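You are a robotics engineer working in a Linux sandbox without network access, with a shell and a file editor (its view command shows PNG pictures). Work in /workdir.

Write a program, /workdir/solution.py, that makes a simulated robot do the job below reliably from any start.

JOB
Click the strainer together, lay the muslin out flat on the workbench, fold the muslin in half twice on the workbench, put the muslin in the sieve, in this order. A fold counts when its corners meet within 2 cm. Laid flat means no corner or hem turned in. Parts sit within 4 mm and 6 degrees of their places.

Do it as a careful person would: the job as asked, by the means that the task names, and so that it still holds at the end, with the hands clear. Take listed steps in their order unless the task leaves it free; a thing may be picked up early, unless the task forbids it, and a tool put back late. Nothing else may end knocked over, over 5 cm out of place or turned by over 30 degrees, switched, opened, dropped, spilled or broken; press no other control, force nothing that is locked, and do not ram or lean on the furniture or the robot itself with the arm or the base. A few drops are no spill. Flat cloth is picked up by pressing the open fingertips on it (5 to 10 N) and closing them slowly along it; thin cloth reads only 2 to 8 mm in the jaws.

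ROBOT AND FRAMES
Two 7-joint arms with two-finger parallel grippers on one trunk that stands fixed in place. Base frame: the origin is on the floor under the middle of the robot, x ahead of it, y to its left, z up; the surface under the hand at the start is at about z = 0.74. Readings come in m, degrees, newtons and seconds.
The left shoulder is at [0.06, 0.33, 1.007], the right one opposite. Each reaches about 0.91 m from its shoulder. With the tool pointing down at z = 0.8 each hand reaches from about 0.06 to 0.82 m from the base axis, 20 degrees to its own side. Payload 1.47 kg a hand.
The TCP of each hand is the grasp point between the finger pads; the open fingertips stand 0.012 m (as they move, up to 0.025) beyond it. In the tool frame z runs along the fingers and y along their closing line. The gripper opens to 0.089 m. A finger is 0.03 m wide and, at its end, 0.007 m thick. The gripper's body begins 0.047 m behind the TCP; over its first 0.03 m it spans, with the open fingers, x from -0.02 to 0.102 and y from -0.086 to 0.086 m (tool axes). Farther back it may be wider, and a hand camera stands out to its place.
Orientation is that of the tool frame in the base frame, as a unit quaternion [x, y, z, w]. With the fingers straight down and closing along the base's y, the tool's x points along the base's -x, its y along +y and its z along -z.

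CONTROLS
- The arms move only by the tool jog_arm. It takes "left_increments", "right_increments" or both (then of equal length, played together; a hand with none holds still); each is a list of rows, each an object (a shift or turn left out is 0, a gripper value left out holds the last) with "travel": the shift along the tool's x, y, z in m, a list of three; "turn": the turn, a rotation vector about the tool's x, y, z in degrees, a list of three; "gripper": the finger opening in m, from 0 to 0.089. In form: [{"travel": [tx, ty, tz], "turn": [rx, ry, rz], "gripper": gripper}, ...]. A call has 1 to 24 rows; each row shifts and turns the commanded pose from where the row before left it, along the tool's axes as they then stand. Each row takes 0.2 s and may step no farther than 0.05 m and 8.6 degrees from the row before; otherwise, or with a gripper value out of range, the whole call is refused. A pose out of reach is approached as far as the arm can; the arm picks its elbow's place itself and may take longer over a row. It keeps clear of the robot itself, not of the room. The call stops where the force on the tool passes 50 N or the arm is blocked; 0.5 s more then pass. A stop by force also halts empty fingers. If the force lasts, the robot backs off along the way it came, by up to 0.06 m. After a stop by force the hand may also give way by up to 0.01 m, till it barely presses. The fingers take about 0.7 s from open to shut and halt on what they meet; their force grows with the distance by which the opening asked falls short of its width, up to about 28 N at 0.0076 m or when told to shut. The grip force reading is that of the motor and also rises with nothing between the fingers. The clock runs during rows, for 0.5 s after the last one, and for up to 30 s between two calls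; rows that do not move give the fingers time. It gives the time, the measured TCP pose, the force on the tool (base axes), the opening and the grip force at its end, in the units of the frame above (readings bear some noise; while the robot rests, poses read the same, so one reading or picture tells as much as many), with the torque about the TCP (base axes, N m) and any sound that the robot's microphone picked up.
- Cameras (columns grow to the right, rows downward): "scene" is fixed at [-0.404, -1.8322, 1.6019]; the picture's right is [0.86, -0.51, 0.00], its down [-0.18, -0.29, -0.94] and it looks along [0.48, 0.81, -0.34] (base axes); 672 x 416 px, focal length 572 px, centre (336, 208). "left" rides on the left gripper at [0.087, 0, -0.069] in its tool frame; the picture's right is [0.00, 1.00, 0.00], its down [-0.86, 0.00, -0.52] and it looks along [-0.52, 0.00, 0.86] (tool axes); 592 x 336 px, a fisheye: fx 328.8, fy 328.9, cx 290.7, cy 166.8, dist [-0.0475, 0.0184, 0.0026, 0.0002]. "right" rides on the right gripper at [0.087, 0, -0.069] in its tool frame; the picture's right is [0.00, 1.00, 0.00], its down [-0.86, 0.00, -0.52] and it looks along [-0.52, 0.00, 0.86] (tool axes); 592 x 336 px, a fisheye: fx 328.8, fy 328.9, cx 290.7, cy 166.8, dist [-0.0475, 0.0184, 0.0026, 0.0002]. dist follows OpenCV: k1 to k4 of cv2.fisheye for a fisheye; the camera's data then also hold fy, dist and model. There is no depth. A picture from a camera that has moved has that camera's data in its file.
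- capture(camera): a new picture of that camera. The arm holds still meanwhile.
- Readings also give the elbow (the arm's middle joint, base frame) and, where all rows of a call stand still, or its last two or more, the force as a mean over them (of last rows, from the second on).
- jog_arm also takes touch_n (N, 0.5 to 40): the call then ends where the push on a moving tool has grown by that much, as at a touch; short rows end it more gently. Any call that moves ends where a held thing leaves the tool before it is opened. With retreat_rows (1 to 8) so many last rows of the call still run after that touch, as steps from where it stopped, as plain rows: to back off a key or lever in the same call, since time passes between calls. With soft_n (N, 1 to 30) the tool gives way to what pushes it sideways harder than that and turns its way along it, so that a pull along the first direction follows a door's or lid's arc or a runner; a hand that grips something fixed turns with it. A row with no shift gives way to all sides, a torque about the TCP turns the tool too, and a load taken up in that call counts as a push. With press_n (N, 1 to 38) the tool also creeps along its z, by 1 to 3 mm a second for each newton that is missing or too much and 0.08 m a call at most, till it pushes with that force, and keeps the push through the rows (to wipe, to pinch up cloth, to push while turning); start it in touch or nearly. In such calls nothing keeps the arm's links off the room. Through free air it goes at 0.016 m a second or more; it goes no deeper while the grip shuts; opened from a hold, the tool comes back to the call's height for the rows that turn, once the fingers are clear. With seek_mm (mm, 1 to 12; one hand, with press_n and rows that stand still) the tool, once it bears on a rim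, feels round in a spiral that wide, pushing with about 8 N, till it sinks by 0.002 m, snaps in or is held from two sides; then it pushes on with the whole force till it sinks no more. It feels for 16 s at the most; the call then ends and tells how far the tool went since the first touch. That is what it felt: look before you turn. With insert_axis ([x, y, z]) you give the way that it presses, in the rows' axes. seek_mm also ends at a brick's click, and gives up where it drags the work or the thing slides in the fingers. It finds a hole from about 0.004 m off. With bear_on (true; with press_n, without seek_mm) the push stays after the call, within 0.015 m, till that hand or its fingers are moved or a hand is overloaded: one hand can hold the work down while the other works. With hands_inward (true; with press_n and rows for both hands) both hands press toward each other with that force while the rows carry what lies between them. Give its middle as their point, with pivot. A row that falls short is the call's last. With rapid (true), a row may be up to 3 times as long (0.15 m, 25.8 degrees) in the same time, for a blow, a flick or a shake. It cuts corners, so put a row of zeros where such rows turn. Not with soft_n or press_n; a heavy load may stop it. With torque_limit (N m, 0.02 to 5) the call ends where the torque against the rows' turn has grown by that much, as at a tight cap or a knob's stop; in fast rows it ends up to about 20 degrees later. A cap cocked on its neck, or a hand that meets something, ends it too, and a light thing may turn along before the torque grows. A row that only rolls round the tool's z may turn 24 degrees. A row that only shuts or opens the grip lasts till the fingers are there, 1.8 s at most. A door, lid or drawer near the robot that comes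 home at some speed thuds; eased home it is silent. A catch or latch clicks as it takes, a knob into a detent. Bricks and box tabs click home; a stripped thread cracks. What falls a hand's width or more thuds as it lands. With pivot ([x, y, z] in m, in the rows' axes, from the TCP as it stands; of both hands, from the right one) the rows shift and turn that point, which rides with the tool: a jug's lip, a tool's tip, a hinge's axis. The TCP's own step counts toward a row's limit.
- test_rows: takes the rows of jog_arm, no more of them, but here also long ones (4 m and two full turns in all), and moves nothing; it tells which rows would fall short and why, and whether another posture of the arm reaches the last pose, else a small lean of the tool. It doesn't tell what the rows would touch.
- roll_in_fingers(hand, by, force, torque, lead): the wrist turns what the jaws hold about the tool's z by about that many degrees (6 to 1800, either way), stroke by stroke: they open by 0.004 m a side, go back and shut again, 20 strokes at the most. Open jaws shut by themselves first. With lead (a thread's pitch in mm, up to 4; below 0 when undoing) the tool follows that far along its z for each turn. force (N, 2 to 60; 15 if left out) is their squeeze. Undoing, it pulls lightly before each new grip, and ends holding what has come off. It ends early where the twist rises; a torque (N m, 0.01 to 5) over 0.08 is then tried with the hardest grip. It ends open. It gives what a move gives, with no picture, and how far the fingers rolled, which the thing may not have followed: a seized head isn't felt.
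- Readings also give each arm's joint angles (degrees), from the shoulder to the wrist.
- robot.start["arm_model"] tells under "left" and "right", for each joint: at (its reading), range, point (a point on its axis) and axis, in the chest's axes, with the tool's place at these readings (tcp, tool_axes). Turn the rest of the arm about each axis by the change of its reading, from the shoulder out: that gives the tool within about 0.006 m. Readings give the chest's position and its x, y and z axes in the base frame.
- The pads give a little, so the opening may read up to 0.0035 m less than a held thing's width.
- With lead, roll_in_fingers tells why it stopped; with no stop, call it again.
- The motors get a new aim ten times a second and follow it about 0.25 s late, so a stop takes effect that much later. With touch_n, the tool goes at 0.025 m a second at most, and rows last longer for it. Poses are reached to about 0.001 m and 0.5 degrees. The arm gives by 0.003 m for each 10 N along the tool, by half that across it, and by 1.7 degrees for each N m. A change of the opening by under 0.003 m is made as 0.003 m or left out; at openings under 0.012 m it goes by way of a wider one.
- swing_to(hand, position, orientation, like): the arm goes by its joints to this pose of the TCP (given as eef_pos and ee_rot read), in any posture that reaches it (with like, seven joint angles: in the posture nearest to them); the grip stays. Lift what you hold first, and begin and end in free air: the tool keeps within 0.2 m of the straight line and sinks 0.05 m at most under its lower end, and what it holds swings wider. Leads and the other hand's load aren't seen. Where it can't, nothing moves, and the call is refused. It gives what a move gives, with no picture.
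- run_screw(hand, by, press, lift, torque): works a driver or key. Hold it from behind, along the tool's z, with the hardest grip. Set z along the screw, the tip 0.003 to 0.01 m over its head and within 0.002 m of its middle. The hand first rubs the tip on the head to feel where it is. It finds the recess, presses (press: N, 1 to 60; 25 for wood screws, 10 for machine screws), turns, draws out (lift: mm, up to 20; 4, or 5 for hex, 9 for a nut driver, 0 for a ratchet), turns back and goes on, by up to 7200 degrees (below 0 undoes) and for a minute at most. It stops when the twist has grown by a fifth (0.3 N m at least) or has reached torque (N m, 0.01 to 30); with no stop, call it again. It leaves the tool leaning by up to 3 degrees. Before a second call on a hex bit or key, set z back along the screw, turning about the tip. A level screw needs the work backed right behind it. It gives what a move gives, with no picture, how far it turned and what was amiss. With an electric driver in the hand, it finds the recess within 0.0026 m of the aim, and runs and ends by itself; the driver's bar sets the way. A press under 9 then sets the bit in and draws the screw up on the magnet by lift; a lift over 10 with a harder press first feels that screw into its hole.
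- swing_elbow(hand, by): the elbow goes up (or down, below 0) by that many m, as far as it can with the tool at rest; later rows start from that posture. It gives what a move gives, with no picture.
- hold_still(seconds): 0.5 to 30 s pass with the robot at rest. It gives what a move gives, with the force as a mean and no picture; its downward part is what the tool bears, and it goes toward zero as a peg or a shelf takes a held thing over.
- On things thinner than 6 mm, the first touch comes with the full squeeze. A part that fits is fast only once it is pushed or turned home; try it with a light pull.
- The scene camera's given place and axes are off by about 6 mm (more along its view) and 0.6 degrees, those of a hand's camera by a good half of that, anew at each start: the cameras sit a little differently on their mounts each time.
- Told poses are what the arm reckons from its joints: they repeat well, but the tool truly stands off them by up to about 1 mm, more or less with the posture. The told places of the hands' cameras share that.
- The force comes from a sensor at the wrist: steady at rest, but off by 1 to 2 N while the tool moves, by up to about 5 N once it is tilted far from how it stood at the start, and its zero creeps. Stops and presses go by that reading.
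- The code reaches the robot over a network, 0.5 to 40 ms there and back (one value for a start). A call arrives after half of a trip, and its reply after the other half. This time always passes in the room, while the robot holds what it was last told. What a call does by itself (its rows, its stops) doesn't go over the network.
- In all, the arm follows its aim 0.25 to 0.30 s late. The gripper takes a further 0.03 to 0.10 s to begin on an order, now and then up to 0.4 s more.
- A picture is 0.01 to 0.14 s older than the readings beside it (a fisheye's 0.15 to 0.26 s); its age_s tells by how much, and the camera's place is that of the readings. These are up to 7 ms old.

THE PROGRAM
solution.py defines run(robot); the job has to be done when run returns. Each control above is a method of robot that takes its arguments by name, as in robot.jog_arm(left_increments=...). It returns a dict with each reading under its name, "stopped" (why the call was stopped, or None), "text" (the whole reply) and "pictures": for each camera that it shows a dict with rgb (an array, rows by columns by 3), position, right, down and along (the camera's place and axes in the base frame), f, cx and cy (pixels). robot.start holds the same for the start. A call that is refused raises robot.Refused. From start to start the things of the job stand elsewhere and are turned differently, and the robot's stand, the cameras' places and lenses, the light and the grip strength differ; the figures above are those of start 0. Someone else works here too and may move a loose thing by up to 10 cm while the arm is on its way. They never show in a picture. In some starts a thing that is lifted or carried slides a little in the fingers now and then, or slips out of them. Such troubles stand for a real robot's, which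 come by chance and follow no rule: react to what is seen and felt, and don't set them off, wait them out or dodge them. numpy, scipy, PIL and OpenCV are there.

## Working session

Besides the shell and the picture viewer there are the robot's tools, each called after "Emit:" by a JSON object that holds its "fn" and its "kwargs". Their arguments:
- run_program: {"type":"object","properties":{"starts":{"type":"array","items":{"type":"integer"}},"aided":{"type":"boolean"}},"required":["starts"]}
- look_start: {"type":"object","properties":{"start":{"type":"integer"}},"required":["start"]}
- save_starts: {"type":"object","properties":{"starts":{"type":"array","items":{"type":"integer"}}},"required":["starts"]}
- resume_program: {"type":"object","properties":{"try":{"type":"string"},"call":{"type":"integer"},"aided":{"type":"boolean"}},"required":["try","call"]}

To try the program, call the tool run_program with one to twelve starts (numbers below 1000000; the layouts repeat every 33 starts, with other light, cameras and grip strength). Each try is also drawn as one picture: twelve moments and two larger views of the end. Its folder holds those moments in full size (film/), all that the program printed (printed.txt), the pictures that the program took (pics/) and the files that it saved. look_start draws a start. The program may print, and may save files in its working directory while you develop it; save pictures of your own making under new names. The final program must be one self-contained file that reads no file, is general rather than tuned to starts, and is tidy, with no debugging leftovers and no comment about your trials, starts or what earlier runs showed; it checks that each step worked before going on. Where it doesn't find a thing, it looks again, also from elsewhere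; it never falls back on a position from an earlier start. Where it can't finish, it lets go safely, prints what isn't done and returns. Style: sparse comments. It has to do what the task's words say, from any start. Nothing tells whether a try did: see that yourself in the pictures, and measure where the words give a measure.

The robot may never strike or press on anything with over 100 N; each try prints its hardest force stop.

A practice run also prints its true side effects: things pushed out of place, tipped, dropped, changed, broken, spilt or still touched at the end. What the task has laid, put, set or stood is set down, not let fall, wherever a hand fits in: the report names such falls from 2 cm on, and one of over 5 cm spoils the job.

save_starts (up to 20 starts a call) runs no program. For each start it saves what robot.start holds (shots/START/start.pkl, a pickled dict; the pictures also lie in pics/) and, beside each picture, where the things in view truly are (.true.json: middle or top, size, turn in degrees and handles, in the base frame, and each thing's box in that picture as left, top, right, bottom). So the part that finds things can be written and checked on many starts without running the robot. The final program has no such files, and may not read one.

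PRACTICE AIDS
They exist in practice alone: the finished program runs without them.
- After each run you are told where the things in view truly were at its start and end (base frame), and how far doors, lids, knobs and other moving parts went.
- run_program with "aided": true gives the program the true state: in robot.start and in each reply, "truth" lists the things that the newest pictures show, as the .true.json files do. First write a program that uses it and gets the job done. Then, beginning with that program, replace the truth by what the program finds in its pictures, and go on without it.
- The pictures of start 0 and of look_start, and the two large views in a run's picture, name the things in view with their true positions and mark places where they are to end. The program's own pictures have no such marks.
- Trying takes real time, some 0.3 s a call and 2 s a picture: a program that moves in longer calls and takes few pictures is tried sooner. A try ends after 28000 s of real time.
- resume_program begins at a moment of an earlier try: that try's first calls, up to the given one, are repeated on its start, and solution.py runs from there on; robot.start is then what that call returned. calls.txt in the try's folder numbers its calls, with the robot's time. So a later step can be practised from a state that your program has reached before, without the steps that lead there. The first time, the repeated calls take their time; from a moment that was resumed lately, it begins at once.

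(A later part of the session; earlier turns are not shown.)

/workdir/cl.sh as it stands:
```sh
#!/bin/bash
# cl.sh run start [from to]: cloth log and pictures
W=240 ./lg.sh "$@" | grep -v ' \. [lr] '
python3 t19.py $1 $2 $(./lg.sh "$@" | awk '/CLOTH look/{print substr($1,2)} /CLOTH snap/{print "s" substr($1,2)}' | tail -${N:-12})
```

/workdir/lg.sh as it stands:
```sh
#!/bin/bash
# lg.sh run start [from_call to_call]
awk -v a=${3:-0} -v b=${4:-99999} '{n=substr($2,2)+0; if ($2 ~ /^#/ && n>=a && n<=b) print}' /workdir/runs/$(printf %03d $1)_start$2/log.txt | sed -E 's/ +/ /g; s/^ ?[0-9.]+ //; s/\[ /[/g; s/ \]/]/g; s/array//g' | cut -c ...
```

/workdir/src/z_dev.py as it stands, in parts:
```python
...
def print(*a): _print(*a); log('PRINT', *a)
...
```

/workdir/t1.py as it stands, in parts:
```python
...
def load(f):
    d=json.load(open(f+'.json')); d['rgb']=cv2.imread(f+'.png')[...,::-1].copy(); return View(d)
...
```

Emit:
{"fn": "run_program", "kwargs": {"starts": [1174,1108,1042,1141,1207,1075,1125,1092,1191,1059,1012,1023], "aided": true}}

```text
start 1174: the program ran to its end; ended at 331 s after 190 calls; force stops 0; side effects: none; picture: runs/092_start1174/film.png
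truly, at the start (base frame, m): catch basin middle [0.48, -0.321, 0.758], turned -89.0 degrees; mesh tray middle [0.645, 0.272, 0.773], turned -98.0 degrees; drain plug middle [0.361, 0.417, 0.757], turned -50.0 degrees; stand leg middle [0.444, 0.417, 0.79], turned -126.0 degrees; stand leg middle [0.453, 0.331, 0.79], turned 116.0 degrees; stand leg middle [0.442, 0.167, 0.781], turned -161.0 degrees; stand leg middle [0.4, 0.255, 0.79], turned -88.0 degrees; muslin middle [0.711, -0.337, 0.761], its own corners [[0.803, -0.274, 0.741], [0.767, -0.387, 0.741], [0.716, -0.485, 0.761], [0.59, -0.268, 0.756]], 33% lying open; workbench top [0.73, 0.25, 0.74], turned -90.0 degrees; sieve top [0.645, 0.272, 0.767], turned -98.0 degrees; strainer board middle [0.562, 0.322, 0.751], turned -93.0 degrees
truly, at the end (base frame, m): catch basin middle [0.432, -0.404, 0.758], turned -90.0 degrees; mesh tray middle [0.645, 0.272, 0.773], turned -98.0 degrees; drain plug middle [0.361, 0.417, 0.757], turned -50.0 degrees; stand leg middle [0.444, 0.417, 0.79], turned -126.0 degrees; stand leg middle [0.453, 0.331, 0.79], turned 116.0 degrees; stand leg middle [0.442, 0.167, 0.781], turned -161.0 degrees; stand leg middle [0.4, 0.255, 0.79], turned -88.0 degrees; muslin middle [0.535, -0.051, 0.741], its own corners [[0.698, 0.115, 0.741], [0.698, -0.211, 0.741], [0.366, -0.218, 0.741], [0.365, 0.116, 0.741]], 99% lying open; workbench top [0.73, 0.25, 0.74], turned -90.0 degrees; sieve top [0.645, 0.272, 0.767], turned -98.0 degrees; strainer board middle [0.562, 0.322, 0.751], turned -93.0 degrees
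trying again: the muslin is not in the fingers
FLAT after 3

start 1108: the program ran to its end; ended at 239 s after 137 calls; force stops 0; side effects: none; picture: runs/092_start1108/film.png
truly, at the start (base frame, m): catch basin middle [0.48, -0.321, 0.758], turned -89.0 degrees; mesh tray middle [0.645, 0.272, 0.773], turned -98.0 degrees; drain plug middle [0.361, 0.417, 0.757], turned -50.0 degrees; stand leg middle [0.444, 0.417, 0.79], turned -126.0 degrees; stand leg middle [0.453, 0.331, 0.79], turned 116.0 degrees; stand leg middle [0.442, 0.167, 0.781], turned -161.0 degrees; stand leg middle [0.4, 0.255, 0.79], turned -88.0 degrees; muslin middle [0.711, -0.337, 0.761], its own corners [[0.803, -0.274, 0.741], [0.767, -0.387, 0.741], [0.716, -0.485, 0.761], [0.59, -0.268, 0.756]], 33% lying open; workbench top [0.73, 0.25, 0.74], turned -90.0 degrees; sieve top [0.645, 0.272, 0.767], turned -98.0 degrees; strainer board middle [0.562, 0.322, 0.751], turned -93.0 degrees
truly, at the end (base frame, m): catch basin middle [0.432, -0.404, 0.758], turned -90.0 degrees; mesh tray middle [0.645, 0.272, 0.773], turned -98.0 degrees; drain plug middle [0.361, 0.417, 0.757], turned -50.0 degrees; stand leg middle [0.444, 0.417, 0.79], turned -126.0 degrees; stand leg middle [0.453, 0.331, 0.79], turned 116.0 degrees; stand leg middle [0.442, 0.167, 0.781], turned -161.0 degrees; stand leg middle [0.4, 0.255, 0.79], turned -88.0 degrees; muslin middle [0.534, -0.053, 0.741], its own corners [[0.7, 0.112, 0.741], [0.696, -0.214, 0.741], [0.364, -0.219, 0.741], [0.367, 0.113, 0.741]], 100% lying open; workbench top [0.73, 0.25, 0.74], turned -90.0 degrees; sieve top [0.645, 0.272, 0.767], turned -98.0 degrees; strainer board middle [0.562, 0.322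, 0.751], turned -93.0 degrees
FLAT after 2

start 1042: the program ran to its end; ended at 341 s after 192 calls; force stops 1, the hardest at 50 N; side effects: none; picture: runs/092_start1042/film.png
truly, at the start (base frame, m): catch basin middle [0.48, -0.321, 0.758], turned -89.0 degrees; mesh tray middle [0.645, 0.272, 0.773], turned -98.0 degrees; drain plug middle [0.361, 0.417, 0.757], turned -50.0 degrees; stand leg middle [0.444, 0.417, 0.79], turned -126.0 degrees; stand leg middle [0.453, 0.331, 0.79], turned 116.0 degrees; stand leg middle [0.442, 0.167, 0.781], turned -161.0 degrees; stand leg middle [0.4, 0.255, 0.79], turned -88.0 degrees; muslin middle [0.711, -0.337, 0.761], its own corners [[0.803, -0.274, 0.741], [0.767, -0.387, 0.741], [0.716, -0.485, 0.761], [0.59, -0.268, 0.756]], 33% lying open; workbench top [0.73, 0.25, 0.74], turned -90.0 degrees; sieve top [0.645, 0.272, 0.767], turned -98.0 degrees; strainer board middle [0.562, 0.322, 0.751], turned -93.0 degrees
truly, at the end (base frame, m): catch basin middle [0.447, -0.31, 0.758], turned -91.0 degrees; mesh tray middle [0.645, 0.272, 0.773], turned -98.0 degrees; drain plug middle [0.361, 0.417, 0.757], turned -50.0 degrees; stand leg middle [0.444, 0.417, 0.79], turned -126.0 degrees; stand leg middle [0.453, 0.331, 0.79], turned 116.0 degrees; stand leg middle [0.442, 0.167, 0.781], turned -161.0 degrees; stand leg middle [0.4, 0.255, 0.79], turned -88.0 degrees; muslin middle [0.642, -0.051, 0.746], its own corners [[0.462, 0.045, 0.741], [0.646, 0.133, 0.741], [0.802, -0.127, 0.743], [0.584, -0.218, 0.741]], 65% lying open; sieve top [0.645, 0.272, 0.767], turned -98.0 degrees; strainer leaflet middle [0.899, -0.042, 0.873], turned -90.0 degrees; strainer board middle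 [0.562, 0.322, 0.751], turned -93.0 degrees
trying again: stopped in row 11 (right hand): the force on the tool passed its limit at 50 N (the readings are from after the stop); the commanded pose is now the measured one

start 1141: the program ran to its end; ended at 237 s after 137 calls; force stops 0; side effects: none; picture: runs/092_start1141/film.png
truly, at the start (base frame, m): catch basin middle [0.48, -0.321, 0.758], turned -89.0 degrees; mesh tray middle [0.645, 0.272, 0.773], turned -98.0 degrees; drain plug middle [0.361, 0.417, 0.757], turned -50.0 degrees; stand leg middle [0.444, 0.417, 0.79], turned -126.0 degrees; stand leg middle [0.453, 0.331, 0.79], turned 116.0 degrees; stand leg middle [0.442, 0.167, 0.781], turned -161.0 degrees; stand leg middle [0.4, 0.255, 0.79], turned -88.0 degrees; muslin middle [0.711, -0.337, 0.761], its own corners [[0.803, -0.274, 0.741], [0.767, -0.387, 0.741], [0.716, -0.485, 0.761], [0.59, -0.268, 0.756]], 33% lying open; workbench top [0.73, 0.25, 0.74], turned -90.0 degrees; sieve top [0.645, 0.272, 0.767], turned -98.0 degrees; strainer board middle [0.562, 0.322, 0.751], turned -93.0 degrees
truly, at the end (base frame, m): catch basin middle [0.433, -0.404, 0.758], turned -90.0 degrees; mesh tray middle [0.645, 0.272, 0.773], turned -98.0 degrees; drain plug middle [0.361, 0.417, 0.757], turned -50.0 degrees; stand leg middle [0.444, 0.417, 0.79], turned -126.0 degrees; stand leg middle [0.453, 0.331, 0.79], turned 116.0 degrees; stand leg middle [0.442, 0.167, 0.781], turned -161.0 degrees; stand leg middle [0.4, 0.255, 0.79], turned -88.0 degrees; muslin middle [0.536, -0.052, 0.741], its own corners [[0.704, 0.113, 0.741], [0.698, -0.216, 0.741], [0.366, -0.219, 0.741], [0.368, 0.115, 0.741]],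 99% lying open; workbench top [0.73, 0.25, 0.74], turned -90.0 degrees; sieve top [0.645, 0.272, 0.767], turned -98.0 degrees; strainer board middle [0.562, 0.322, 0.751], turned -93.0 degrees
FLAT after 2

start 1207: the program ran to its end; ended at 238 s after 137 calls; force stops 0; side effects: none; picture: runs/092_start1207/film.png
truly, at the start (base frame, m): catch basin middle [0.48, -0.321, 0.758], turned -89.0 degrees; mesh tray middle [0.645, 0.272, 0.773], turned -98.0 degrees; drain plug middle [0.361, 0.417, 0.757], turned -50.0 degrees; stand leg middle [0.444, 0.417, 0.79], turned -126.0 degrees; stand leg middle [0.453, 0.331, 0.79], turned 116.0 degrees; stand leg middle [0.442, 0.167, 0.781], turned -161.0 degrees; stand leg middle [0.4, 0.255, 0.79], turned -88.0 degrees; muslin middle [0.711, -0.337, 0.761], its own corners [[0.803, -0.274, 0.741], [0.767, -0.387, 0.741], [0.716, -0.485, 0.761], [0.59, -0.268, 0.756]], 33% lying open; workbench top [0.73, 0.25, 0.74], turned -90.0 degrees; sieve top [0.645, 0.272, 0.767], turned -98.0 degrees; strainer board middle [0.562, 0.322, 0.751], turned -93.0 degrees
truly, at the end (base frame, m): catch basin middle [0.432, -0.405, 0.758], turned -90.0 degrees; mesh tray middle [0.645, 0.272, 0.773], turned -98.0 degrees; drain plug middle [0.361, 0.417, 0.757], turned -50.0 degrees; stand leg middle [0.444, 0.417, 0.79], turned -126.0 degrees; stand leg middle [0.453, 0.331, 0.79], turned 116.0 degrees; stand leg middle [0.442, 0.167, 0.781], turned -161.0 degrees; stand leg middle [0.4, 0.255, 0.79], turned -88.0 degrees; muslin middle [0.533, -0.051, 0.741], its own corners [[0.698, 0.115, 0.741], [0.696, -0.212, 0.741], [0.364, -0.22, 0.741], [0.364, 0.115, 0.742]], 99% lying open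; workbench top [0.73, 0.25, 0.74], turned -90.0 degrees; sieve top [0.645, 0.272, 0.767], turned -98.0 degrees; strainer board middle [0.562, 0.322, 0.751], turned -93.0 degrees
FLAT after 2

start 1075: the program ran to its end; ended at 274 s after 159 calls; force stops 0; side effects: none; picture: runs/092_start1075/film.png
truly, at the start (base frame, m): catch basin middle [0.48, -0.321, 0.758], turned -89.0 degrees; mesh tray middle [0.645, 0.272, 0.773], turned -98.0 degrees; drain plug middle [0.361, 0.417, 0.757], turned -50.0 degrees; stand leg middle [0.444, 0.417, 0.79], turned -126.0 degrees; stand leg middle [0.453, 0.331, 0.79], turned 116.0 degrees; stand leg middle [0.442, 0.167, 0.781], turned -161.0 degrees; stand leg middle [0.4, 0.255, 0.79], turned -88.0 degrees; muslin middle [0.711, -0.337, 0.761], its own corners [[0.803, -0.274, 0.741], [0.767, -0.387, 0.741], [0.716, -0.485, 0.761], [0.59, -0.268, 0.756]], 33% lying open; workbench top [0.73, 0.25, 0.74], turned -90.0 degrees; sieve top [0.645, 0.272, 0.767], turned -98.0 degrees; strainer board middle [0.562, 0.322, 0.751], turned -93.0 degrees
truly, at the end (base frame, m): catch basin middle [0.432, -0.404, 0.758], turned -90.0 degrees; mesh tray middle [0.645, 0.272, 0.773], turned -98.0 degrees; drain plug middle [0.361, 0.417, 0.757], turned -50.0 degrees; stand leg middle [0.444, 0.417, 0.79], turned -126.0 degrees; stand leg middle [0.453, 0.331, 0.79], turned 116.0 degrees; stand leg middle [0.442, 0.167, 0.781], turned -161.0 degrees; stand leg middle [0.4, 0.255, 0.79], turned -88.0 degrees; muslin middle [0.534, -0.051, 0.741], its own corners [[0.702, 0.116, 0.741], [0.695, -0.213, 0.741], [0.363, -0.217, 0.741], [0.367, 0.118, 0.741]], 100% lying open; workbench top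 [0.73, 0.25, 0.74], turned -90.0 degrees; sieve top [0.645, 0.272, 0.767], turned -98.0 degrees; strainer board middle [0.562, 0.322, 0.751], turned -93.0 degrees
trying again: the wall of the basin is not in the fingers
FLAT after 2

start 1125: the program ran to its end; ended at 238 s after 137 calls; force stops 0; side effects: none; picture: runs/092_start1125/film.png
truly, at the start (base frame, m): catch basin middle [0.479, -0.273, 0.758], turned -87.0 degrees; mesh tray middle [0.651, 0.402, 0.773], turned 78.0 degrees; drain plug middle [0.355, 0.357, 0.757], turned -61.0 degrees; stand leg middle [0.456, 0.464, 0.79], turned 0.0 degrees; stand leg middle [0.359, 0.22, 0.781], turned 165.0 degrees; stand leg middle [0.51, 0.236, 0.79], turned 153.0 degrees; stand leg middle [0.356, 0.44, 0.751], turned -93.0 degrees; muslin middle [0.71, -0.287, 0.761], its own corners [[0.803, -0.225, 0.741], [0.767, -0.337, 0.741], [0.716, -0.436, 0.758], [0.587, -0.213, 0.766]], 34% lying open; workbench top [0.73, 0.3, 0.74], turned -90.0 degrees; sieve top [0.651, 0.402, 0.767], turned 78.0 degrees; strainer board middle [0.576, 0.352, 0.751], turned -94.0 degrees
truly, at the end (base frame, m): catch basin middle [0.431, -0.36, 0.758], turned -90.0 degrees; mesh tray middle [0.651, 0.402, 0.773], turned 78.0 degrees; drain plug middle [0.355, 0.357, 0.757], turned -61.0 degrees; stand leg middle [0.456, 0.464, 0.79], turned 0.0 degrees; stand leg middle [0.359, 0.22, 0.781], turned 165.0 degrees; stand leg middle [0.51, 0.236, 0.79], turned 153.0 degrees; stand leg middle [0.356, 0.44, 0.751], turned -93.0 degrees; muslin middle [0.534, -0.003, 0.741], its own corners [[0.701, 0.164, 0.741], [0.694, -0.165, 0.741], [0.364, -0.17, 0.741], [0.366, 0.162, 0.742]],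 100% lying open; workbench top [0.73, 0.3, 0.74], turned -90.0 degrees; sieve top [0.651, 0.402, 0.767], turned 78.0 degrees; strainer board middle [0.576, 0.352, 0.751], turned -94.0 degrees
FLAT after 2

start 1092: the program ran to its end; ended at 235 s after 137 calls; force stops 0; side effects: none; picture: runs/092_start1092/film.png
truly, at the start (base frame, m): catch basin middle [0.479, -0.273, 0.758], turned -87.0 degrees; mesh tray middle [0.652, 0.402, 0.773], turned 78.0 degrees; drain plug middle [0.355, 0.357, 0.757], turned -61.0 degrees; stand leg middle [0.457, 0.464, 0.79], turned 0.0 degrees; stand leg middle [0.359, 0.22, 0.781], turned 165.0 degrees; stand leg middle [0.51, 0.236, 0.79], turned 153.0 degrees; stand leg middle [0.357, 0.439, 0.751], turned -93.0 degrees; muslin middle [0.71, -0.287, 0.761], its own corners [[0.803, -0.225, 0.741], [0.767, -0.337, 0.741], [0.716, -0.437, 0.758], [0.587, -0.214, 0.766]], 34% lying open; workbench top [0.73, 0.3, 0.74], turned -90.0 degrees; sieve top [0.652, 0.402, 0.767], turned 78.0 degrees; strainer board middle [0.576, 0.352, 0.751], turned -94.0 degrees
truly, at the end (base frame, m): catch basin middle [0.435, -0.36, 0.758], turned -90.0 degrees; mesh tray middle [0.652, 0.402, 0.773], turned 78.0 degrees; drain plug middle [0.355, 0.357, 0.757], turned -61.0 degrees; stand leg middle [0.457, 0.464, 0.79], turned 0.0 degrees; stand leg middle [0.359, 0.22, 0.781], turned 165.0 degrees; stand leg middle [0.51, 0.236, 0.79], turned 153.0 degrees; stand leg middle [0.357, 0.439, 0.751], turned -93.0 degrees; muslin middle [0.541, 0.0, 0.741], its own corners [[0.711, 0.164, 0.741], [0.7, -0.163, 0.741], [0.368, -0.165, 0.741], [0.378, 0.169, 0.744]], 99% lying open; workbench top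 [0.73, 0.3, 0.74], turned -90.0 degrees; sieve top [0.652, 0.402, 0.767], turned 78.0 degrees; strainer board middle [0.576, 0.352, 0.751], turned -94.0 degrees
FLAT after 2

start 1191: the program ran to its end; ended at 236 s after 137 calls; force stops 0; side effects: none; picture: runs/092_start1191/film.png
truly, at the start (base frame, m): catch basin middle [0.479, -0.273, 0.758], turned -87.0 degrees; mesh tray middle [0.651, 0.402, 0.773], turned 78.0 degrees; drain plug middle [0.355, 0.357, 0.757], turned -61.0 degrees; stand leg middle [0.456, 0.464, 0.79], turned 0.0 degrees; stand leg middle [0.359, 0.22, 0.781], turned 165.0 degrees; stand leg middle [0.51, 0.236, 0.79], turned 153.0 degrees; stand leg middle [0.356, 0.44, 0.751], turned -93.0 degrees; muslin middle [0.71, -0.287, 0.761], its own corners [[0.803, -0.225, 0.741], [0.767, -0.337, 0.741], [0.716, -0.436, 0.758], [0.587, -0.213, 0.766]], 34% lying open; workbench top [0.73, 0.3, 0.74], turned -90.0 degrees; sieve top [0.651, 0.402, 0.767], turned 78.0 degrees; strainer board middle [0.576, 0.352, 0.751], turned -94.0 degrees
truly, at the end (base frame, m): catch basin middle [0.434, -0.361, 0.758], turned -90.0 degrees; mesh tray middle [0.651, 0.402, 0.773], turned 78.0 degrees; drain plug middle [0.355, 0.357, 0.757], turned -61.0 degrees; stand leg middle [0.456, 0.464, 0.79], turned 0.0 degrees; stand leg middle [0.359, 0.22, 0.781], turned 165.0 degrees; stand leg middle [0.51, 0.236, 0.79], turned 153.0 degrees; stand leg middle [0.356, 0.44, 0.751], turned -93.0 degrees; muslin middle [0.535, 0.001, 0.741], its own corners [[0.699, 0.168, 0.741], [0.698, -0.158, 0.741], [0.367, -0.169, 0.741], [0.364, 0.164, 0.741]], 98% lying open; workbench top [0.73, 0.3, 0.74], turned -90.0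 degrees; sieve top [0.651, 0.402, 0.767], turned 78.0 degrees; strainer board middle [0.576, 0.352, 0.751], turned -94.0 degrees
FLAT after 2

start 1059: the program ran to its end; ended at 234 s after 137 calls; force stops 0; side effects: none; picture: runs/092_start1059/film.png
truly, at the start (base frame, m): catch basin middle [0.479, -0.273, 0.758], turned -87.0 degrees; mesh tray middle [0.651, 0.402, 0.773], turned 78.0 degrees; drain plug middle [0.355, 0.357, 0.757], turned -61.0 degrees; stand leg middle [0.456, 0.464, 0.79], turned 0.0 degrees; stand leg middle [0.359, 0.22, 0.781], turned 165.0 degrees; stand leg middle [0.51, 0.236, 0.79], turned 153.0 degrees; stand leg middle [0.356, 0.44, 0.751], turned -93.0 degrees; muslin middle [0.71, -0.287, 0.761], its own corners [[0.803, -0.225, 0.741], [0.767, -0.337, 0.741], [0.716, -0.436, 0.758], [0.587, -0.213, 0.766]], 34% lying open; workbench top [0.73, 0.3, 0.74], turned -90.0 degrees; sieve top [0.651, 0.402, 0.767], turned 78.0 degrees; strainer board middle [0.576, 0.352, 0.751], turned -94.0 degrees
truly, at the end (base frame, m): catch basin middle [0.433, -0.36, 0.758], turned -90.0 degrees; mesh tray middle [0.651, 0.402, 0.773], turned 78.0 degrees; drain plug middle [0.355, 0.357, 0.757], turned -61.0 degrees; stand leg middle [0.456, 0.464, 0.79], turned 0.0 degrees; stand leg middle [0.359, 0.22, 0.781], turned 165.0 degrees; stand leg middle [0.51, 0.236, 0.79], turned 153.0 degrees; stand leg middle [0.356, 0.44, 0.751], turned -93.0 degrees; muslin middle [0.537, 0.002, 0.741], its own corners [[0.703, 0.169, 0.741], [0.698, -0.159, 0.741], [0.367, -0.167, 0.741], [0.369, 0.165, 0.741]], 99% lying open; workbench top [0.73, 0.3, 0.74], turned -90.0 degrees; sieve top [0.651, 0.402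, 0.767], turned 78.0 degrees; strainer board middle [0.576, 0.352, 0.751], turned -94.0 degrees
FLAT after 2

start 1012: the program ran to its end; ended at 170 s after 99 calls; force stops 0; side effects: none; picture: runs/092_start1012/film.png
truly, at the start (base frame, m): catch basin middle [0.416, -0.291, 0.758], turned -90.0 degrees; mesh tray middle [0.627, 0.402, 0.773], turned -171.0 degrees; drain plug middle [0.321, 0.44, 0.757], turned -49.0 degrees; stand leg middle [0.589, 0.253, 0.79], turned 53.0 degrees; stand leg middle [0.506, 0.225, 0.79], turned -144.0 degrees; stand leg middle [0.418, 0.211, 0.79], turned 104.0 degrees; stand leg middle [0.309, 0.288, 0.751], turned 99.0 degrees; muslin middle [0.661, -0.338, 0.759], its own corners [[0.753, -0.275, 0.741], [0.717, -0.387, 0.741], [0.668, -0.489, 0.752], [0.53, -0.271, 0.742]], 35% lying open; workbench top [0.68, 0.25, 0.74], turned -90.0 degrees; sieve top [0.627, 0.402, 0.767], turned -171.0 degrees; strainer board middle [0.529, 0.343, 0.751], turned -82.0 degrees
truly, at the end (base frame, m): catch basin middle [0.383, -0.404, 0.758], turned -90.0 degrees; mesh tray middle [0.627, 0.402, 0.773], turned -171.0 degrees; drain plug middle [0.321, 0.44, 0.757], turned -49.0 degrees; stand leg middle [0.589, 0.253, 0.79], turned 53.0 degrees; stand leg middle [0.506, 0.225, 0.79], turned -144.0 degrees; stand leg middle [0.418, 0.211, 0.79], turned 104.0 degrees; stand leg middle [0.309, 0.288, 0.751], turned 99.0 degrees; muslin middle [0.485, -0.05, 0.741], its own corners [[0.653, 0.115, 0.741], [0.645, -0.214, 0.741], [0.316, -0.218, 0.741], [0.318, 0.116, 0.741]], 100% lying open; workbench top [0.68, 0.25, 0.74], turned -90.0 degrees; sieve top [0.627, 0.402, 0.767], turned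 -171.0 degrees
FLAT after 2

start 1023: the program ran to its end; ended at 171 s after 99 calls; force stops 0; side effects: none; picture: runs/092_start1023/film.png
truly, at the start (base frame, m): catch basin middle [0.508, -0.246, 0.758], turned -90.0 degrees; mesh tray middle [0.729, 0.434, 0.773], turned -93.0 degrees; drain plug middle [0.534, 0.292, 0.766], turned 14.0 degrees; stand leg middle [0.418, 0.408, 0.781], turned -50.0 degrees; stand leg middle [0.52, 0.482, 0.79], turned -145.0 degrees; stand leg middle [0.561, 0.403, 0.79], turned 36.0 degrees; stand leg middle [0.752, 0.26, 0.781], turned -88.0 degrees; muslin middle [0.76, -0.287, 0.759], its own corners [[0.853, -0.225, 0.741], [0.817, -0.337, 0.741], [0.767, -0.439, 0.754], [0.63, -0.221, 0.742]], 35% lying open; workbench top [0.78, 0.3, 0.74], turned -90.0 degrees; sieve top [0.729, 0.434, 0.767], turned -93.0 degrees; strainer board middle [0.639, 0.39, 0.751], turned -86.0 degrees
truly, at the end (base frame, m): catch basin middle [0.484, -0.361, 0.758], turned -90.0 degrees; mesh tray middle [0.729, 0.434, 0.773], turned -93.0 degrees; drain plug middle [0.534, 0.292, 0.766], turned 14.0 degrees; stand leg middle [0.418, 0.408, 0.781], turned -50.0 degrees; stand leg middle [0.52, 0.482, 0.79], turned -145.0 degrees; stand leg middle [0.561, 0.403, 0.79], turned 36.0 degrees; stand leg middle [0.752, 0.26, 0.781], turned -88.0 degrees; muslin middle [0.583, 0.0, 0.741], its own corners [[0.748, 0.167, 0.745], [0.745, -0.162, 0.741], [0.413, -0.168, 0.741], [0.414, 0.164, 0.741]], 99% lying open; sieve top [0.729, 0.434, 0.767], turned -93.0 degrees
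FLAT after 2
```

```bash
cd /workdir; W=170 ./lg.sh 92 1042 38 110 | cut -c1-190 | head -70; echo; W=170 ./lg.sh 92 1075 38 100 | grep -B12 -A2 PRINT | cut -c1-170
```

```text
#38 rim 0.32 0.14
#38 rim 0.28 0.16
#38 CHECK tray [0.645 0.272 0.774] err [-0.2 0.3 1.4] tilt 0/0 yaw 0.1 m 1.00
#38 front 0.3314570607084504 side -0.4981604225435756 board [0.5621 0.3225 0.74] -2.5554590003270663
#38 patch [0.704 -0.3579] 0.034544 0.0
#38 patch [0.9101 -0.0441] 0.086368 0.11430159318266024
#38 patch [0.9933 -0.4285] 0.00348 0.0
#38 CHECK plug [0.361 0.418 0.757] err [-0.5 0.7 0.] tilt 0/0 m 1.83
#38 CHECK leg [0.443 0.167 0.781] err [0.6 0.5 0.] tilt 0/0 m 1.67
#38 CHECK leg [0.444 0.417 0.79] err [0.2 -0.2 0.] tilt 0/0 m 1.56
#38 CHECK leg [0.453 0.331 0.79] err [0.4 0.1 0.] tilt 0/0 m 1.55
#38 CHECK leg [0.4 0.255 0.79] err [0.3 0.4 0.] tilt 0/0 m 1.51
#38 draped 3722 481
#39 . r [0.617 -0.3251 0.8359] [-34 43 46 89 -30 73 18] F [0.7, -0.1, -0.8] g 0.0699 0.0 
#40 . r [0.6159 -0.3258 0.7768] [-32 48 42 91 -32 67 19] F [0.0, -0.1, -0.1] g 0.0699 0.1 {'touch_n': 4}
#41 . r [0.6166 -0.3251 0.7772] [-32 48 42 90 -32 68 19] F [0.3, 0.0, 0.5] g 0.0019 27.6 
#41 free 0.0019
#42 CLOTH snap [[803, -274, 741], [767, -387, 741], [695, -487, 766], [590, -278, 756]] top 0.802 open 0.31 sides [119 126 234 214]
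#43 . r [0.616 -0.3258 0.8157] [-32 44 44 90 -30 70 18] F [0.0, 0.2, 0.0] g 0.0019 27.8 
#44 CLOTH snap [[803, -274, 741], [767, -387, 741], [686, -487, 767], [590, -294, 752]] top 0.823 open 0.29 sides [119 131 216 214]
#45 . l [0.4769 -0.2129 0.8738] [52 51 1 57 -1 72 -126] F [0.1, 0.2, 1.1] g 0.0888 0.1 
#47 before drag [0.8407 0.2266 0.] 1.0
#48 . l [0.4778 -0.2124 0.8102] [53 54 -1 62 1 64 -127] F [0.1, -0.2, 0.5] g 0.0356 0.1 
#49 . l [0.4783 -0.214 0.7834] [53 56 0 63 0 61 -127] F [0.1, 0.1, 0.3] g 0.0356 0.0 {'touch_n': 6}
#50 . l [0.4792 -0.2143 0.7838] [53 56 0 62 0 62 -127] F [0.3, 0.0, 0.7] g 0.0041 25.9 
#51 . l [0.4277 -0.2137 0.7836] [56 49 0 76 0 55 -123] F [0.1, 1.0, 0.9] g 0.0041 25.9 
#52 . l [0.4277 -0.2138 0.7836] [56 49 0 76 0 55 -123] F [0.3, 0.0, 0.3] g 0.0359 0.1 
#53 . l [0.4278 -0.2143 0.8644] [55 43 1 72 -1 65 -122] F [0.0, -0.1, 0.4] g 0.0359 0.1 
#54 CLOTH snap [[803, -274, 741], [767, -387, 741], [685, -487, 767], [575, -317, 741]] top 0.822 open 0.28 sides [119 132 204 232]
#55 . l [0.3663 0.3753 0.994] [20 -36 -23 142 -14 73 -10] F [0.3, -0.1, 0.5] g 0.0888 0.1 
#56 . l [0.3606 0.4285 1.0004] [13 -35 -25 140 -15 74 -4] F [0.1, -0.1, 0.3] g 0.0888 0.0 
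#57 . r [0.6382 -0.3848 0.7771] [-34 51 40 83 -33 70 12] F [-0.1, 1.4, 3.0] g 0.0019 27.5 
#58 . r [0.6387 -0.3853 0.777] [-33 52 40 83 -33 70 12] F [-0.4, 0.1, 2.0] g 0.0019 27.8 {'touch_n': 3}
#59 . r [0.6349 -0.3594 0.7643] [-31 52 39 85 -33 68 15] F [0.2, -0.8, 4.1] g 0.0651 1.1 {'press_n': 4}
#60 . r [0.6336 -0.3592 0.8419] [-32 45 42 83 -28 76 13] F [-0.6, 0.2, -0.3] g 0.0648 0.0 
#61 . r [0.5173 -0.3264 0.923] [-43 -18 48 149 40 16 -28] F [-0.5, 0.5, 0.1] g 0.0888 0.0 
#64 CLOTH snap [[805, -273, 741], [769, -390, 741], [687, -511, 740], [579, -335, 741]] top 0.801 open 0.31 sides [122 146 206 234]
#65 . r [0.3427 -0.322 1.0936] [-33 -72 18 152 31 70 -26] F [-0.6, 0.4, 0.2] g 0.0888 0.1 
#68 . r [0.4297 -0.3231 0.96] [-79 -54 63 133 46 82 81] F [-0.4, 0.1, 0.1] g 0.0888 0.0 
#71 . r [0.4287 -0.3235 0.9594] [-56 -32 50 136 26 67 -22] F [0.0, 0.2, 0.4] g 0.0888 0.2 
#74 . r [0.4293 -0.3233 0.9599] [-33 -22 31 137 13 63 -131] F [-0.4, 0.5, -0.2] g 0.0888 0.1 
#76 CHECK basin [0.429 -0.322 0.758] err [-0.3 0.1 0.] tilt 0/0 yaw 0.2 m 0.91 [2.6587 1.2175 -0.187 -0.0214 -0.0419 0.0251]
#76 draped 0 0
#77 . l [0.3595 0.4289 1.0004] [13 -36 -25 140 -15 74 -4] F [0.1, -0.1, 0.3] g 0.0888 0.0 
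#78 . r [0.4307 -0.4299 0.8736] [-63 -12 48 142 12 47 -26] F [-0.3, 0.5, -0.3] g 0.0888 0.0 
#80 before drag [2.1691 0.6686 0.] 0.6623376623376623
#81 . r [0.4307 -0.4297 0.8103] [-66 0 51 146 -1 34 -16] F [-0.2, 0.0, 0.2] g 0.0356 0.0 
#82 . r [0.4308 -0.4299 0.7839] [-64 7 48 147 -11 29 -8] F [-0.3, 0.4, 0.3] g 0.0356 0.0 {'touch_n': 6}
#83 . r [0.4308 -0.4298 0.7839] [-64 7 48 147 -11 29 -8] F [0.0, -0.1, 0.4] g 0.0041 26.0 
#84 . r [0.4327 -0.5118 0.7839] [-71 13 44 140 -18 32 -13] F [-0.4, 0.3, 1.0] g 0.0041 26.4 
#85 . r [0.4328 -0.5118 0.7839] [-71 13 44 140 -18 32 -13] F [-0.3, 0.1, 0.0] g 0.0359 0.1 
#86 . r [0.4325 -0.5117 0.8636] [-75 -3 49 137 3 44 -28] F [-0.7, 0.0, 0.1] g 0.0359 0.1 
#87 . l [0.3592 0.4294 1.0003] [13 -36 -25 140 -15 74 -4] F [-0.4, -0.2, 0.4] g 0.0888 0.1 
#87 . r [0.4339 -0.5112 0.9301] [-73 -11 45 132 10 57 -34] F [-0.6, 0.1, -0.2] g 0.0359 0.2 
#88 . l [0.6497 -0.0576 1.1144] [31 37 -18 54 50 79 -76] F [-0.5, 0.0, 0.2] g 0.0888 0.0 
#88 . r [0.6274 -0.4627 1.1094] [-48 50 54 40 2 110 -94] F [-0.3, 0.2, -0.3] g 0.0883 0.1 
#91 CLOTH look [0.712 -0.369] [0.258 0.196] yaw 31.5 area 0.305 [22. 34. 62. 49.] [[805, -273, 741], [769, -390, 741], [687, -511, 740], [579, -335, 741]] top 0.801 open 
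#91 STATE None
#91 corners [([798, -262], -127, 0.18), ([690, -498], 130, 0.07), ([582, -336], -23, 0.11), ([784, -416], 99, 0.11), ([814, -368], 173, 0.38)]
#91 hem [0.69 -0.299 0.74] 0.228 -71 0.74 0.102
#91 hem [0.744 -0.38 0.74] 0.26 155 0.76 0.07
#91 pull right [0.5913 -0.3416 0.7662] (([0.6931, 11.98 , -0.]), 176.68896659854386) [0.4715 0.09 0.74] 0.21 [0.21 0.3 0.73 1.03 1.08]
#92 . l [0.4201 0.3303 1.0694] [31 -26 -24 122 -10 81 10] F [-0.1, -0.1, 0.2] g 0.0888 0.1 
#92 . r [0.5924 -0.3417 0.926] [-28 27 33 90 -13 79 11] F [-0.1, 0.1, 0.3] g 0.0 20.0 
#93 . r [0.5906 -0.3409 0.8065] [-27 36 31 99 -18 63 14] F [-0.6, 0.1, 0.5] g 0.0 19.8 
#94 . r [0.5914 -0.3425 0.7802] [-26 38 30 99 -20 60 14] F [-0.7, -0.1, 0.0] g 0.0 20.1 {'touch_n': 4}
#95 . r [0.5915 -0.3411 0.7693] [-26 40 29 99 -20 60 15] F [-0.6, 0.1, 1.0] g 0.0 20.2 {'touch_n': 1.5}
#96 . r [0.5668 -0.1308 0.7691] [-6 42 31 97 -18 59 34] F [0.1, -0.8, 3.7] g 0.0 20.1 {'press_n': 5}
#97 . r [0.4732 0.0901 0.7692] [19 48 32 87 -17 60 56] F [-0.2, -1.0, 4.5] g 0.0 20.1 {'press_n': 5}
#98 . r [0.4725 0.0891 0.827] [18 43 33 86 -14 66 55] F [-0.1, 0.2, -0.1] g 0.0 19.9 

#66 . r [0.3422 -0.3236 1.0931] [-32 -71 17 152 29 70 -25] F [0.7, 0.1, 0.2] g 0.0888 0.1 
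#69 . r [0.4291 -0.3247 0.9609] [-78 -52 62 134 45 81 81] F [0.3, 0.1, 0.1] g 0.0888 0.0 
#72 . r [0.4287 -0.3243 0.9605] [-56 -31 50 136 25 67 -22] F [0.1, 0.1, 0.5] g 0.0888 0.1 
#75 . r [0.4286 -0.3246 0.9604] [-31 -22 29 137 12 62 -130] F [0.3, 0.5, 0.2] g 0.0888 0.0 
#77 CHECK basin [0.429 -0.324 0.758] err [-1.5 -0. 0.] tilt 0/0 yaw -0.1 m 0.92 [0.2805 -1.02 -12.8905 0.1794 -0.1261 0.1338]
#77 draped 0 0
#78 . l [0.3601 0.4293 0.9998] [12 -36 -25 140 -15 73 -4] F [0.1, 0.2, 0.0] g 0.0888 0.2 
#79 . r [0.4337 -0.4317 0.8746] [-61 -11 45 142 11 47 -26] F [0.4, 0.2, 0.3] g 0.0888 0.1 
#81 before drag [-0.0845 -0.2195 0.] 0.8404255319148937
#82 . r [0.4324 -0.4324 0.8096] [-63 1 47 146 -2 34 -15] F [0.5, 0.2, 0.3] g 0.0356 0.0 
#83 . r [0.4333 -0.4319 0.7835] [-61 8 45 146 -11 29 -9] F [0.2, 0.2, 0.2] g 0.0356 0.1 {'touch_n': 6}
#84 . r [0.4333 -0.4319 0.7835] [-61 8 45 146 -11 29 -9] F [0.4, 0.3, 0.3] g 0.0 23.2 
#84 PRINT trying again: the wall of the basin is not in the fingers
#85 . r [0.4333 -0.4319 0.7835] [-61 8 45 146 -11 29 -9] F [0.4, 0.1, 0.1] g 0.014 0.0 
#86 . r [0.4334 -0.4313 0.8648] [-64 -10 49 143 12 44 -26] F [0.4, 0.0, 0.5] g 0.014 0.0 
```

```bash
cd /workdir && W=170 ./lg.sh 92 1042 98 135 | cut -c1-170 | head -60; W=170 ./lg.sh 92 1075 84 100 | grep CHECK; ./cl.sh 92 1042 90 >/dev/null; python3 - <<'E'
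import pickle,glob
for f in sorted(glob.glob('/workdir/runs/092_start1042/cap_*.pkl'))[20:34]:
    p,st=pickle.load(open(f,'rb')); print(f[-14:],[t['centre'] for t in st.get('truth',[]) if t['name']=='catch basin'])
E
```

```text
#98 . r [0.4725 0.0891 0.827] [18 43 33 86 -14 66 55] F [-0.1, 0.2, -0.1] g 0.0 19.9 
#99 . l [0.4206 0.3298 1.0695] [31 -26 -24 122 -10 81 10] F [0.1, -0.4, 0.5] g 0.0888 0.1 
#99 . r [0.4727 0.0896 0.9307] [18 36 35 78 -10 79 54] F [0.1, -0.2, 0.1] g 0.0 20.0 
#100 . l [0.5218 0.1141 1.1309] [54 -4 -44 103 39 75 -89] F [-0.3, 0.2, 0.3] g 0.0888 0.0 
#100 . r [0.5213 -0.2136 1.1298] [-37 -3 30 102 42 88 -101] F [-0.4, 0.6, 0.3] g 0.0888 0.1 
#103 CLOTH look [0.601 -0.049] [0.306 0.28] yaw -5.3 area 0.553 [18. 15. 22. 134.] [[754, -77, 752], [729, -187, 741], [470, -156, 741], [479, 104, 742]] top 0.782 open 0
#103 STATE None
#103 corners [([752, -76], -169, 0.04), ([442, -156], 26, 0.01), ([730, -182], 147, 0.07), ([478, 102], -71, 0.09)]
#103 hem [0.615 0.013 0.74] 0.327 -123 0.17 0.006
#103 hem [0.46 -0.027 0.74] 0.26 -8 0.39 0.07
#103 hem [0.586 -0.169 0.74] 0.289 85 0.3 0.041
#104 . l [0.4283 0.3133 1.0739] [32 -24 -25 121 -7 81 3] F [0.0, -0.4, 0.8] g 0.0888 0.0 
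#104 . r [0.5715 -0.0841 0.9296] [-1 22 30 99 -9 61 112] F [0.4, -0.2, 0.4] g 0.0888 0.1 
#105 . l [0.4209 0.3297 1.069] [32 -26 -25 123 -11 81 10] F [0.1, -0.4, 0.6] g 0.0888 0.0 
#105 . r [0.5755 -0.0729 0.9123] [5 25 26 96 -12 62 129] F [-0.3, -0.3, -0.1] g 0.0888 0.1 
#106 . r [0.5757 -0.0728 0.7923] [6 35 23 102 -18 47 133] F [0.0, 0.1, 0.4] g 0.0888 0.0 
#107 . r [0.5765 -0.0749 0.766] [7 38 22 102 -19 44 134] F [-0.2, 0.2, 0.3] g 0.0888 0.0 {'touch_n': 4}
#108 . r [0.5765 -0.0738 0.7547] [8 39 21 102 -20 42 134] F [-0.1, 0.2, 1.1] g 0.0888 0.6 {'touch_n': 1.5}
#109 . r [0.5448 -0.0526 0.7544] [-4 41 37 106 -34 45 53] F [0.0, -0.4, 3.3] g 0.0888 0.0 {'press_n': 3}
#110 . r [0.5415 -0.0506 0.7545] [-4 42 38 106 -36 45 44] F [-0.1, -0.7, 3.1] g 0.0888 0.3 {'press_n': 3}
#111 . r [0.5414 -0.0509 0.8134] [-8 35 43 106 -30 51 41] F [-0.3, 0.2, 0.2] g 0.0888 0.1 
#112 . l [0.4208 0.3299 1.069] [31 -26 -25 123 -11 81 10] F [-0.3, -0.4, 0.7] g 0.0888 0.1 
#112 . r [0.5412 -0.0507 0.9301] [-12 26 50 99 -21 65 36] F [-0.4, -0.1, 0.0] g 0.0888 0.1 
#113 . l [0.522 0.1143 1.1308] [55 -4 -45 103 39 75 -89] F [-0.7, -0.3, 0.4] g 0.0888 0.1 
#113 . r [0.5214 -0.2139 1.1316] [-65 -6 57 101 45 90 -103] F [-0.4, 0.1, 0.5] g 0.0888 0.0 
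#116 CLOTH look [0.542 -0.031] [0.318 0.255] yaw 69.0 area 0.543 [19. 8. 57. 85.] [[565, 130, 750], [659, 88, 741], [610, -208, 741], [366, -126, 742]] top 0.781 open 0.5
#116 STATE None
#116 corners [([566, 130], -94, 0.05), ([370, -126], 16, 0.07), ([610, -206], 122, 0.08), ([656, 86], -132, 0.14), ([550, -204], 80, 0.41)]
#116 hem [0.468 0.002 0.74] 0.322 -37 0.18 0.008
#116 hem [0.633 -0.06 0.74] 0.296 171 0.39 0.034
#116 hem [0.49 -0.166 0.74] 0.253 72 0.46 0.077
#117 . l [0.5741 0.0681 0.9264] [69 20 -44 108 11 47 -17] F [0.0, -0.1, 0.5] g 0.0 22.7 
#117 . r [0.4258 -0.1164 0.9234] [-61 -47 77 127 48 74 -59] F [0.1, 0.0, 0.4] g 0.0 22.4 
#118 . l [0.5724 0.0662 0.8045] [62 32 -35 113 22 32 -23] F [-0.1, 0.2, 0.7] g 0.0 23.2 
#118 . r [0.4264 -0.116 0.805] [-70 -49 97 133 61 59 -65] F [-0.5, 0.7, 0.2] g 0.0 22.1 
#119 . l [0.5736 0.0664 0.7803] [60 35 -33 113 24 29 -24] F [0.1, -0.2, 0.9] g 0.0 22.7 {'touch_n': 4}
#119 . r [0.4254 -0.1148 0.7783] [-72 -50 102 133 64 56 -66] F [-0.4, 0.1, 0.4] g 0.0 22.7 {'touch_n': 4}
#120 . l [0.574 0.067 0.7697] [59 36 -31 113 25 28 -25] F [-0.1, -0.3, 1.8] g 0.0 22.9 {'touch_n': 1.5}
#121 . r [0.4273 -0.116 0.7661] [-75 -51 104 133 66 55 -67] F [-0.4, 0.1, 1.2] g 0.0 22.8 {'touch_n': 1.5}
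#122 . l [0.3713 0.0683 0.7687] [108 22 -60 144 17 24 34] F [2.2, -0.9, 9.2] g 0.0 22.6 {'press_n': 3}
#122 . r [0.3639 -0.1718 0.7661] [-62 -39 97 150 62 45 -107] F [0.7, 0.5, 3.2] g 0.0 22.5 {'press_n': 3}
#123 . l [0.37 0.0698 0.8247] [132 14 -86 144 4 33 42] F [-0.5, -0.4, 0.9] g 0.0 22.3 
#123 . r [0.3633 -0.1727 0.8253] [-49 -42 79 150 53 55 -102] F [0.0, 0.2, -0.1] g 0.0 22.9 
#124 . l [0.3702 0.0691 0.8909] [156 20 -112 140 10 46 36] F [-0.1, -0.5, 0.5] g 0.0 22.4 
#125 . l [0.3807 0.1207 1.0008] [156 37 -128 133 20 67 16] F [-0.4, -0.6, 1.0] g 0.0 22.8 
#126 . l [0.4196 0.3303 1.0701] [0 -23 0 123 0 80 0] F [-0.3, -0.7, 0.8] g 0.0 22.7 
#127 . r [0.363 -0.1724 0.8903] [-43 -47 65 146 46 67 -99] F [-0.7, 0.3, 0.2] g 0.0 23.0 
#128 . r [0.3752 -0.2035 0.9999] [-45 -48 50 134 35 82 -101] F [0.1, 0.2, 0.2] g 0.0 22.2 
#129 . r [0.42 -0.3299 1.0698] [0 -23 0 123 0 80 0] F [-0.2, 0.2, 0.5] g 0.0 22.5 
#130 CLOTH before scoop [[325, 118, 741], [436, 143, 741], [582, -155, 741], [337, -199, 741]] top 0.771 open 0.59 sides [114 332 249 317]
#131 . l [0.3475 0.0909 0.9142] [46 -27 2 159 -47 33 -5] F [-0.4, -0.7, 1.4] g 0.0 23.0 
#132 . r [0.3476 -0.1907 0.9146] [31 -47 0 174 -36 29 -30] F [-0.3, 0.5, 0.2] g 0.0 22.7 
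#133 . l [0.3548 0.0909 0.7446] [33 11 10 151 -106 24 55] F [-0.2, -0.2, 1.0] g 0.0853 0.0 
#133 . r [0.3581 -0.1889 0.7604] [21 0 7 162 -130 22 66] F [-0.7, 1.0, 0.4] g 0.0891 0.3 
#133 !! ['stopped in row 11 (right hand): the force on the tool passed its limit at 50 N (the readings are from after the stop); the commanded pose is now the m']
#133 PRINT trying again: stopped in row 11 (right hand): the force on the tool passed its limit at 50 N (the readings are from after the stop); the commanded pose is now 
#134 . l [0.3544 0.0907 0.7446] [33 11 10 151 -106 24 55] F [-0.3, -0.6, 1.0] g 0.0888 0.0 
#135 . l [0.3534 0.091 0.8247] [33 -8 9 158 -77 21 24] F [-0.4, -0.4, 1.0] g 0.0888 0.2 
#98 CHECK basin [0.441 -0.392 0.758] err [-0.9 -0.7 0.] tilt 0/0 yaw 0.7 m 0.90 [-0.6662 -0.9316 -13.4677 0.1246 0.1236 -0.0456]
_073_right.pkl [[0.429, -0.322, 0.758]]
_076_right.pkl [[0.429, -0.322, 0.758]]
_080_right.pkl [[0.429, -0.322, 0.758]]
p_090_left.pkl [[0.434, -0.404, 0.758]]
_091_right.pkl [[0.434, -0.404, 0.758]]
p_102_left.pkl [[0.443, -0.31, 0.758]]
_103_right.pkl [[0.443, -0.31, 0.758]]
p_115_left.pkl [[0.443, -0.31, 0.758]]
_116_right.pkl [[0.443, -0.31, 0.758]]
_130_scene.pkl [[0.443, -0.31, 0.758]]
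p_141_left.pkl [[0.447, -0.31, 0.758]]
_142_right.pkl [[0.447, -0.31, 0.758]]
p_152_left.pkl [[0.447, -0.31, 0.758]]
_153_right.pkl [[0.447, -0.31, 0.758]]
```

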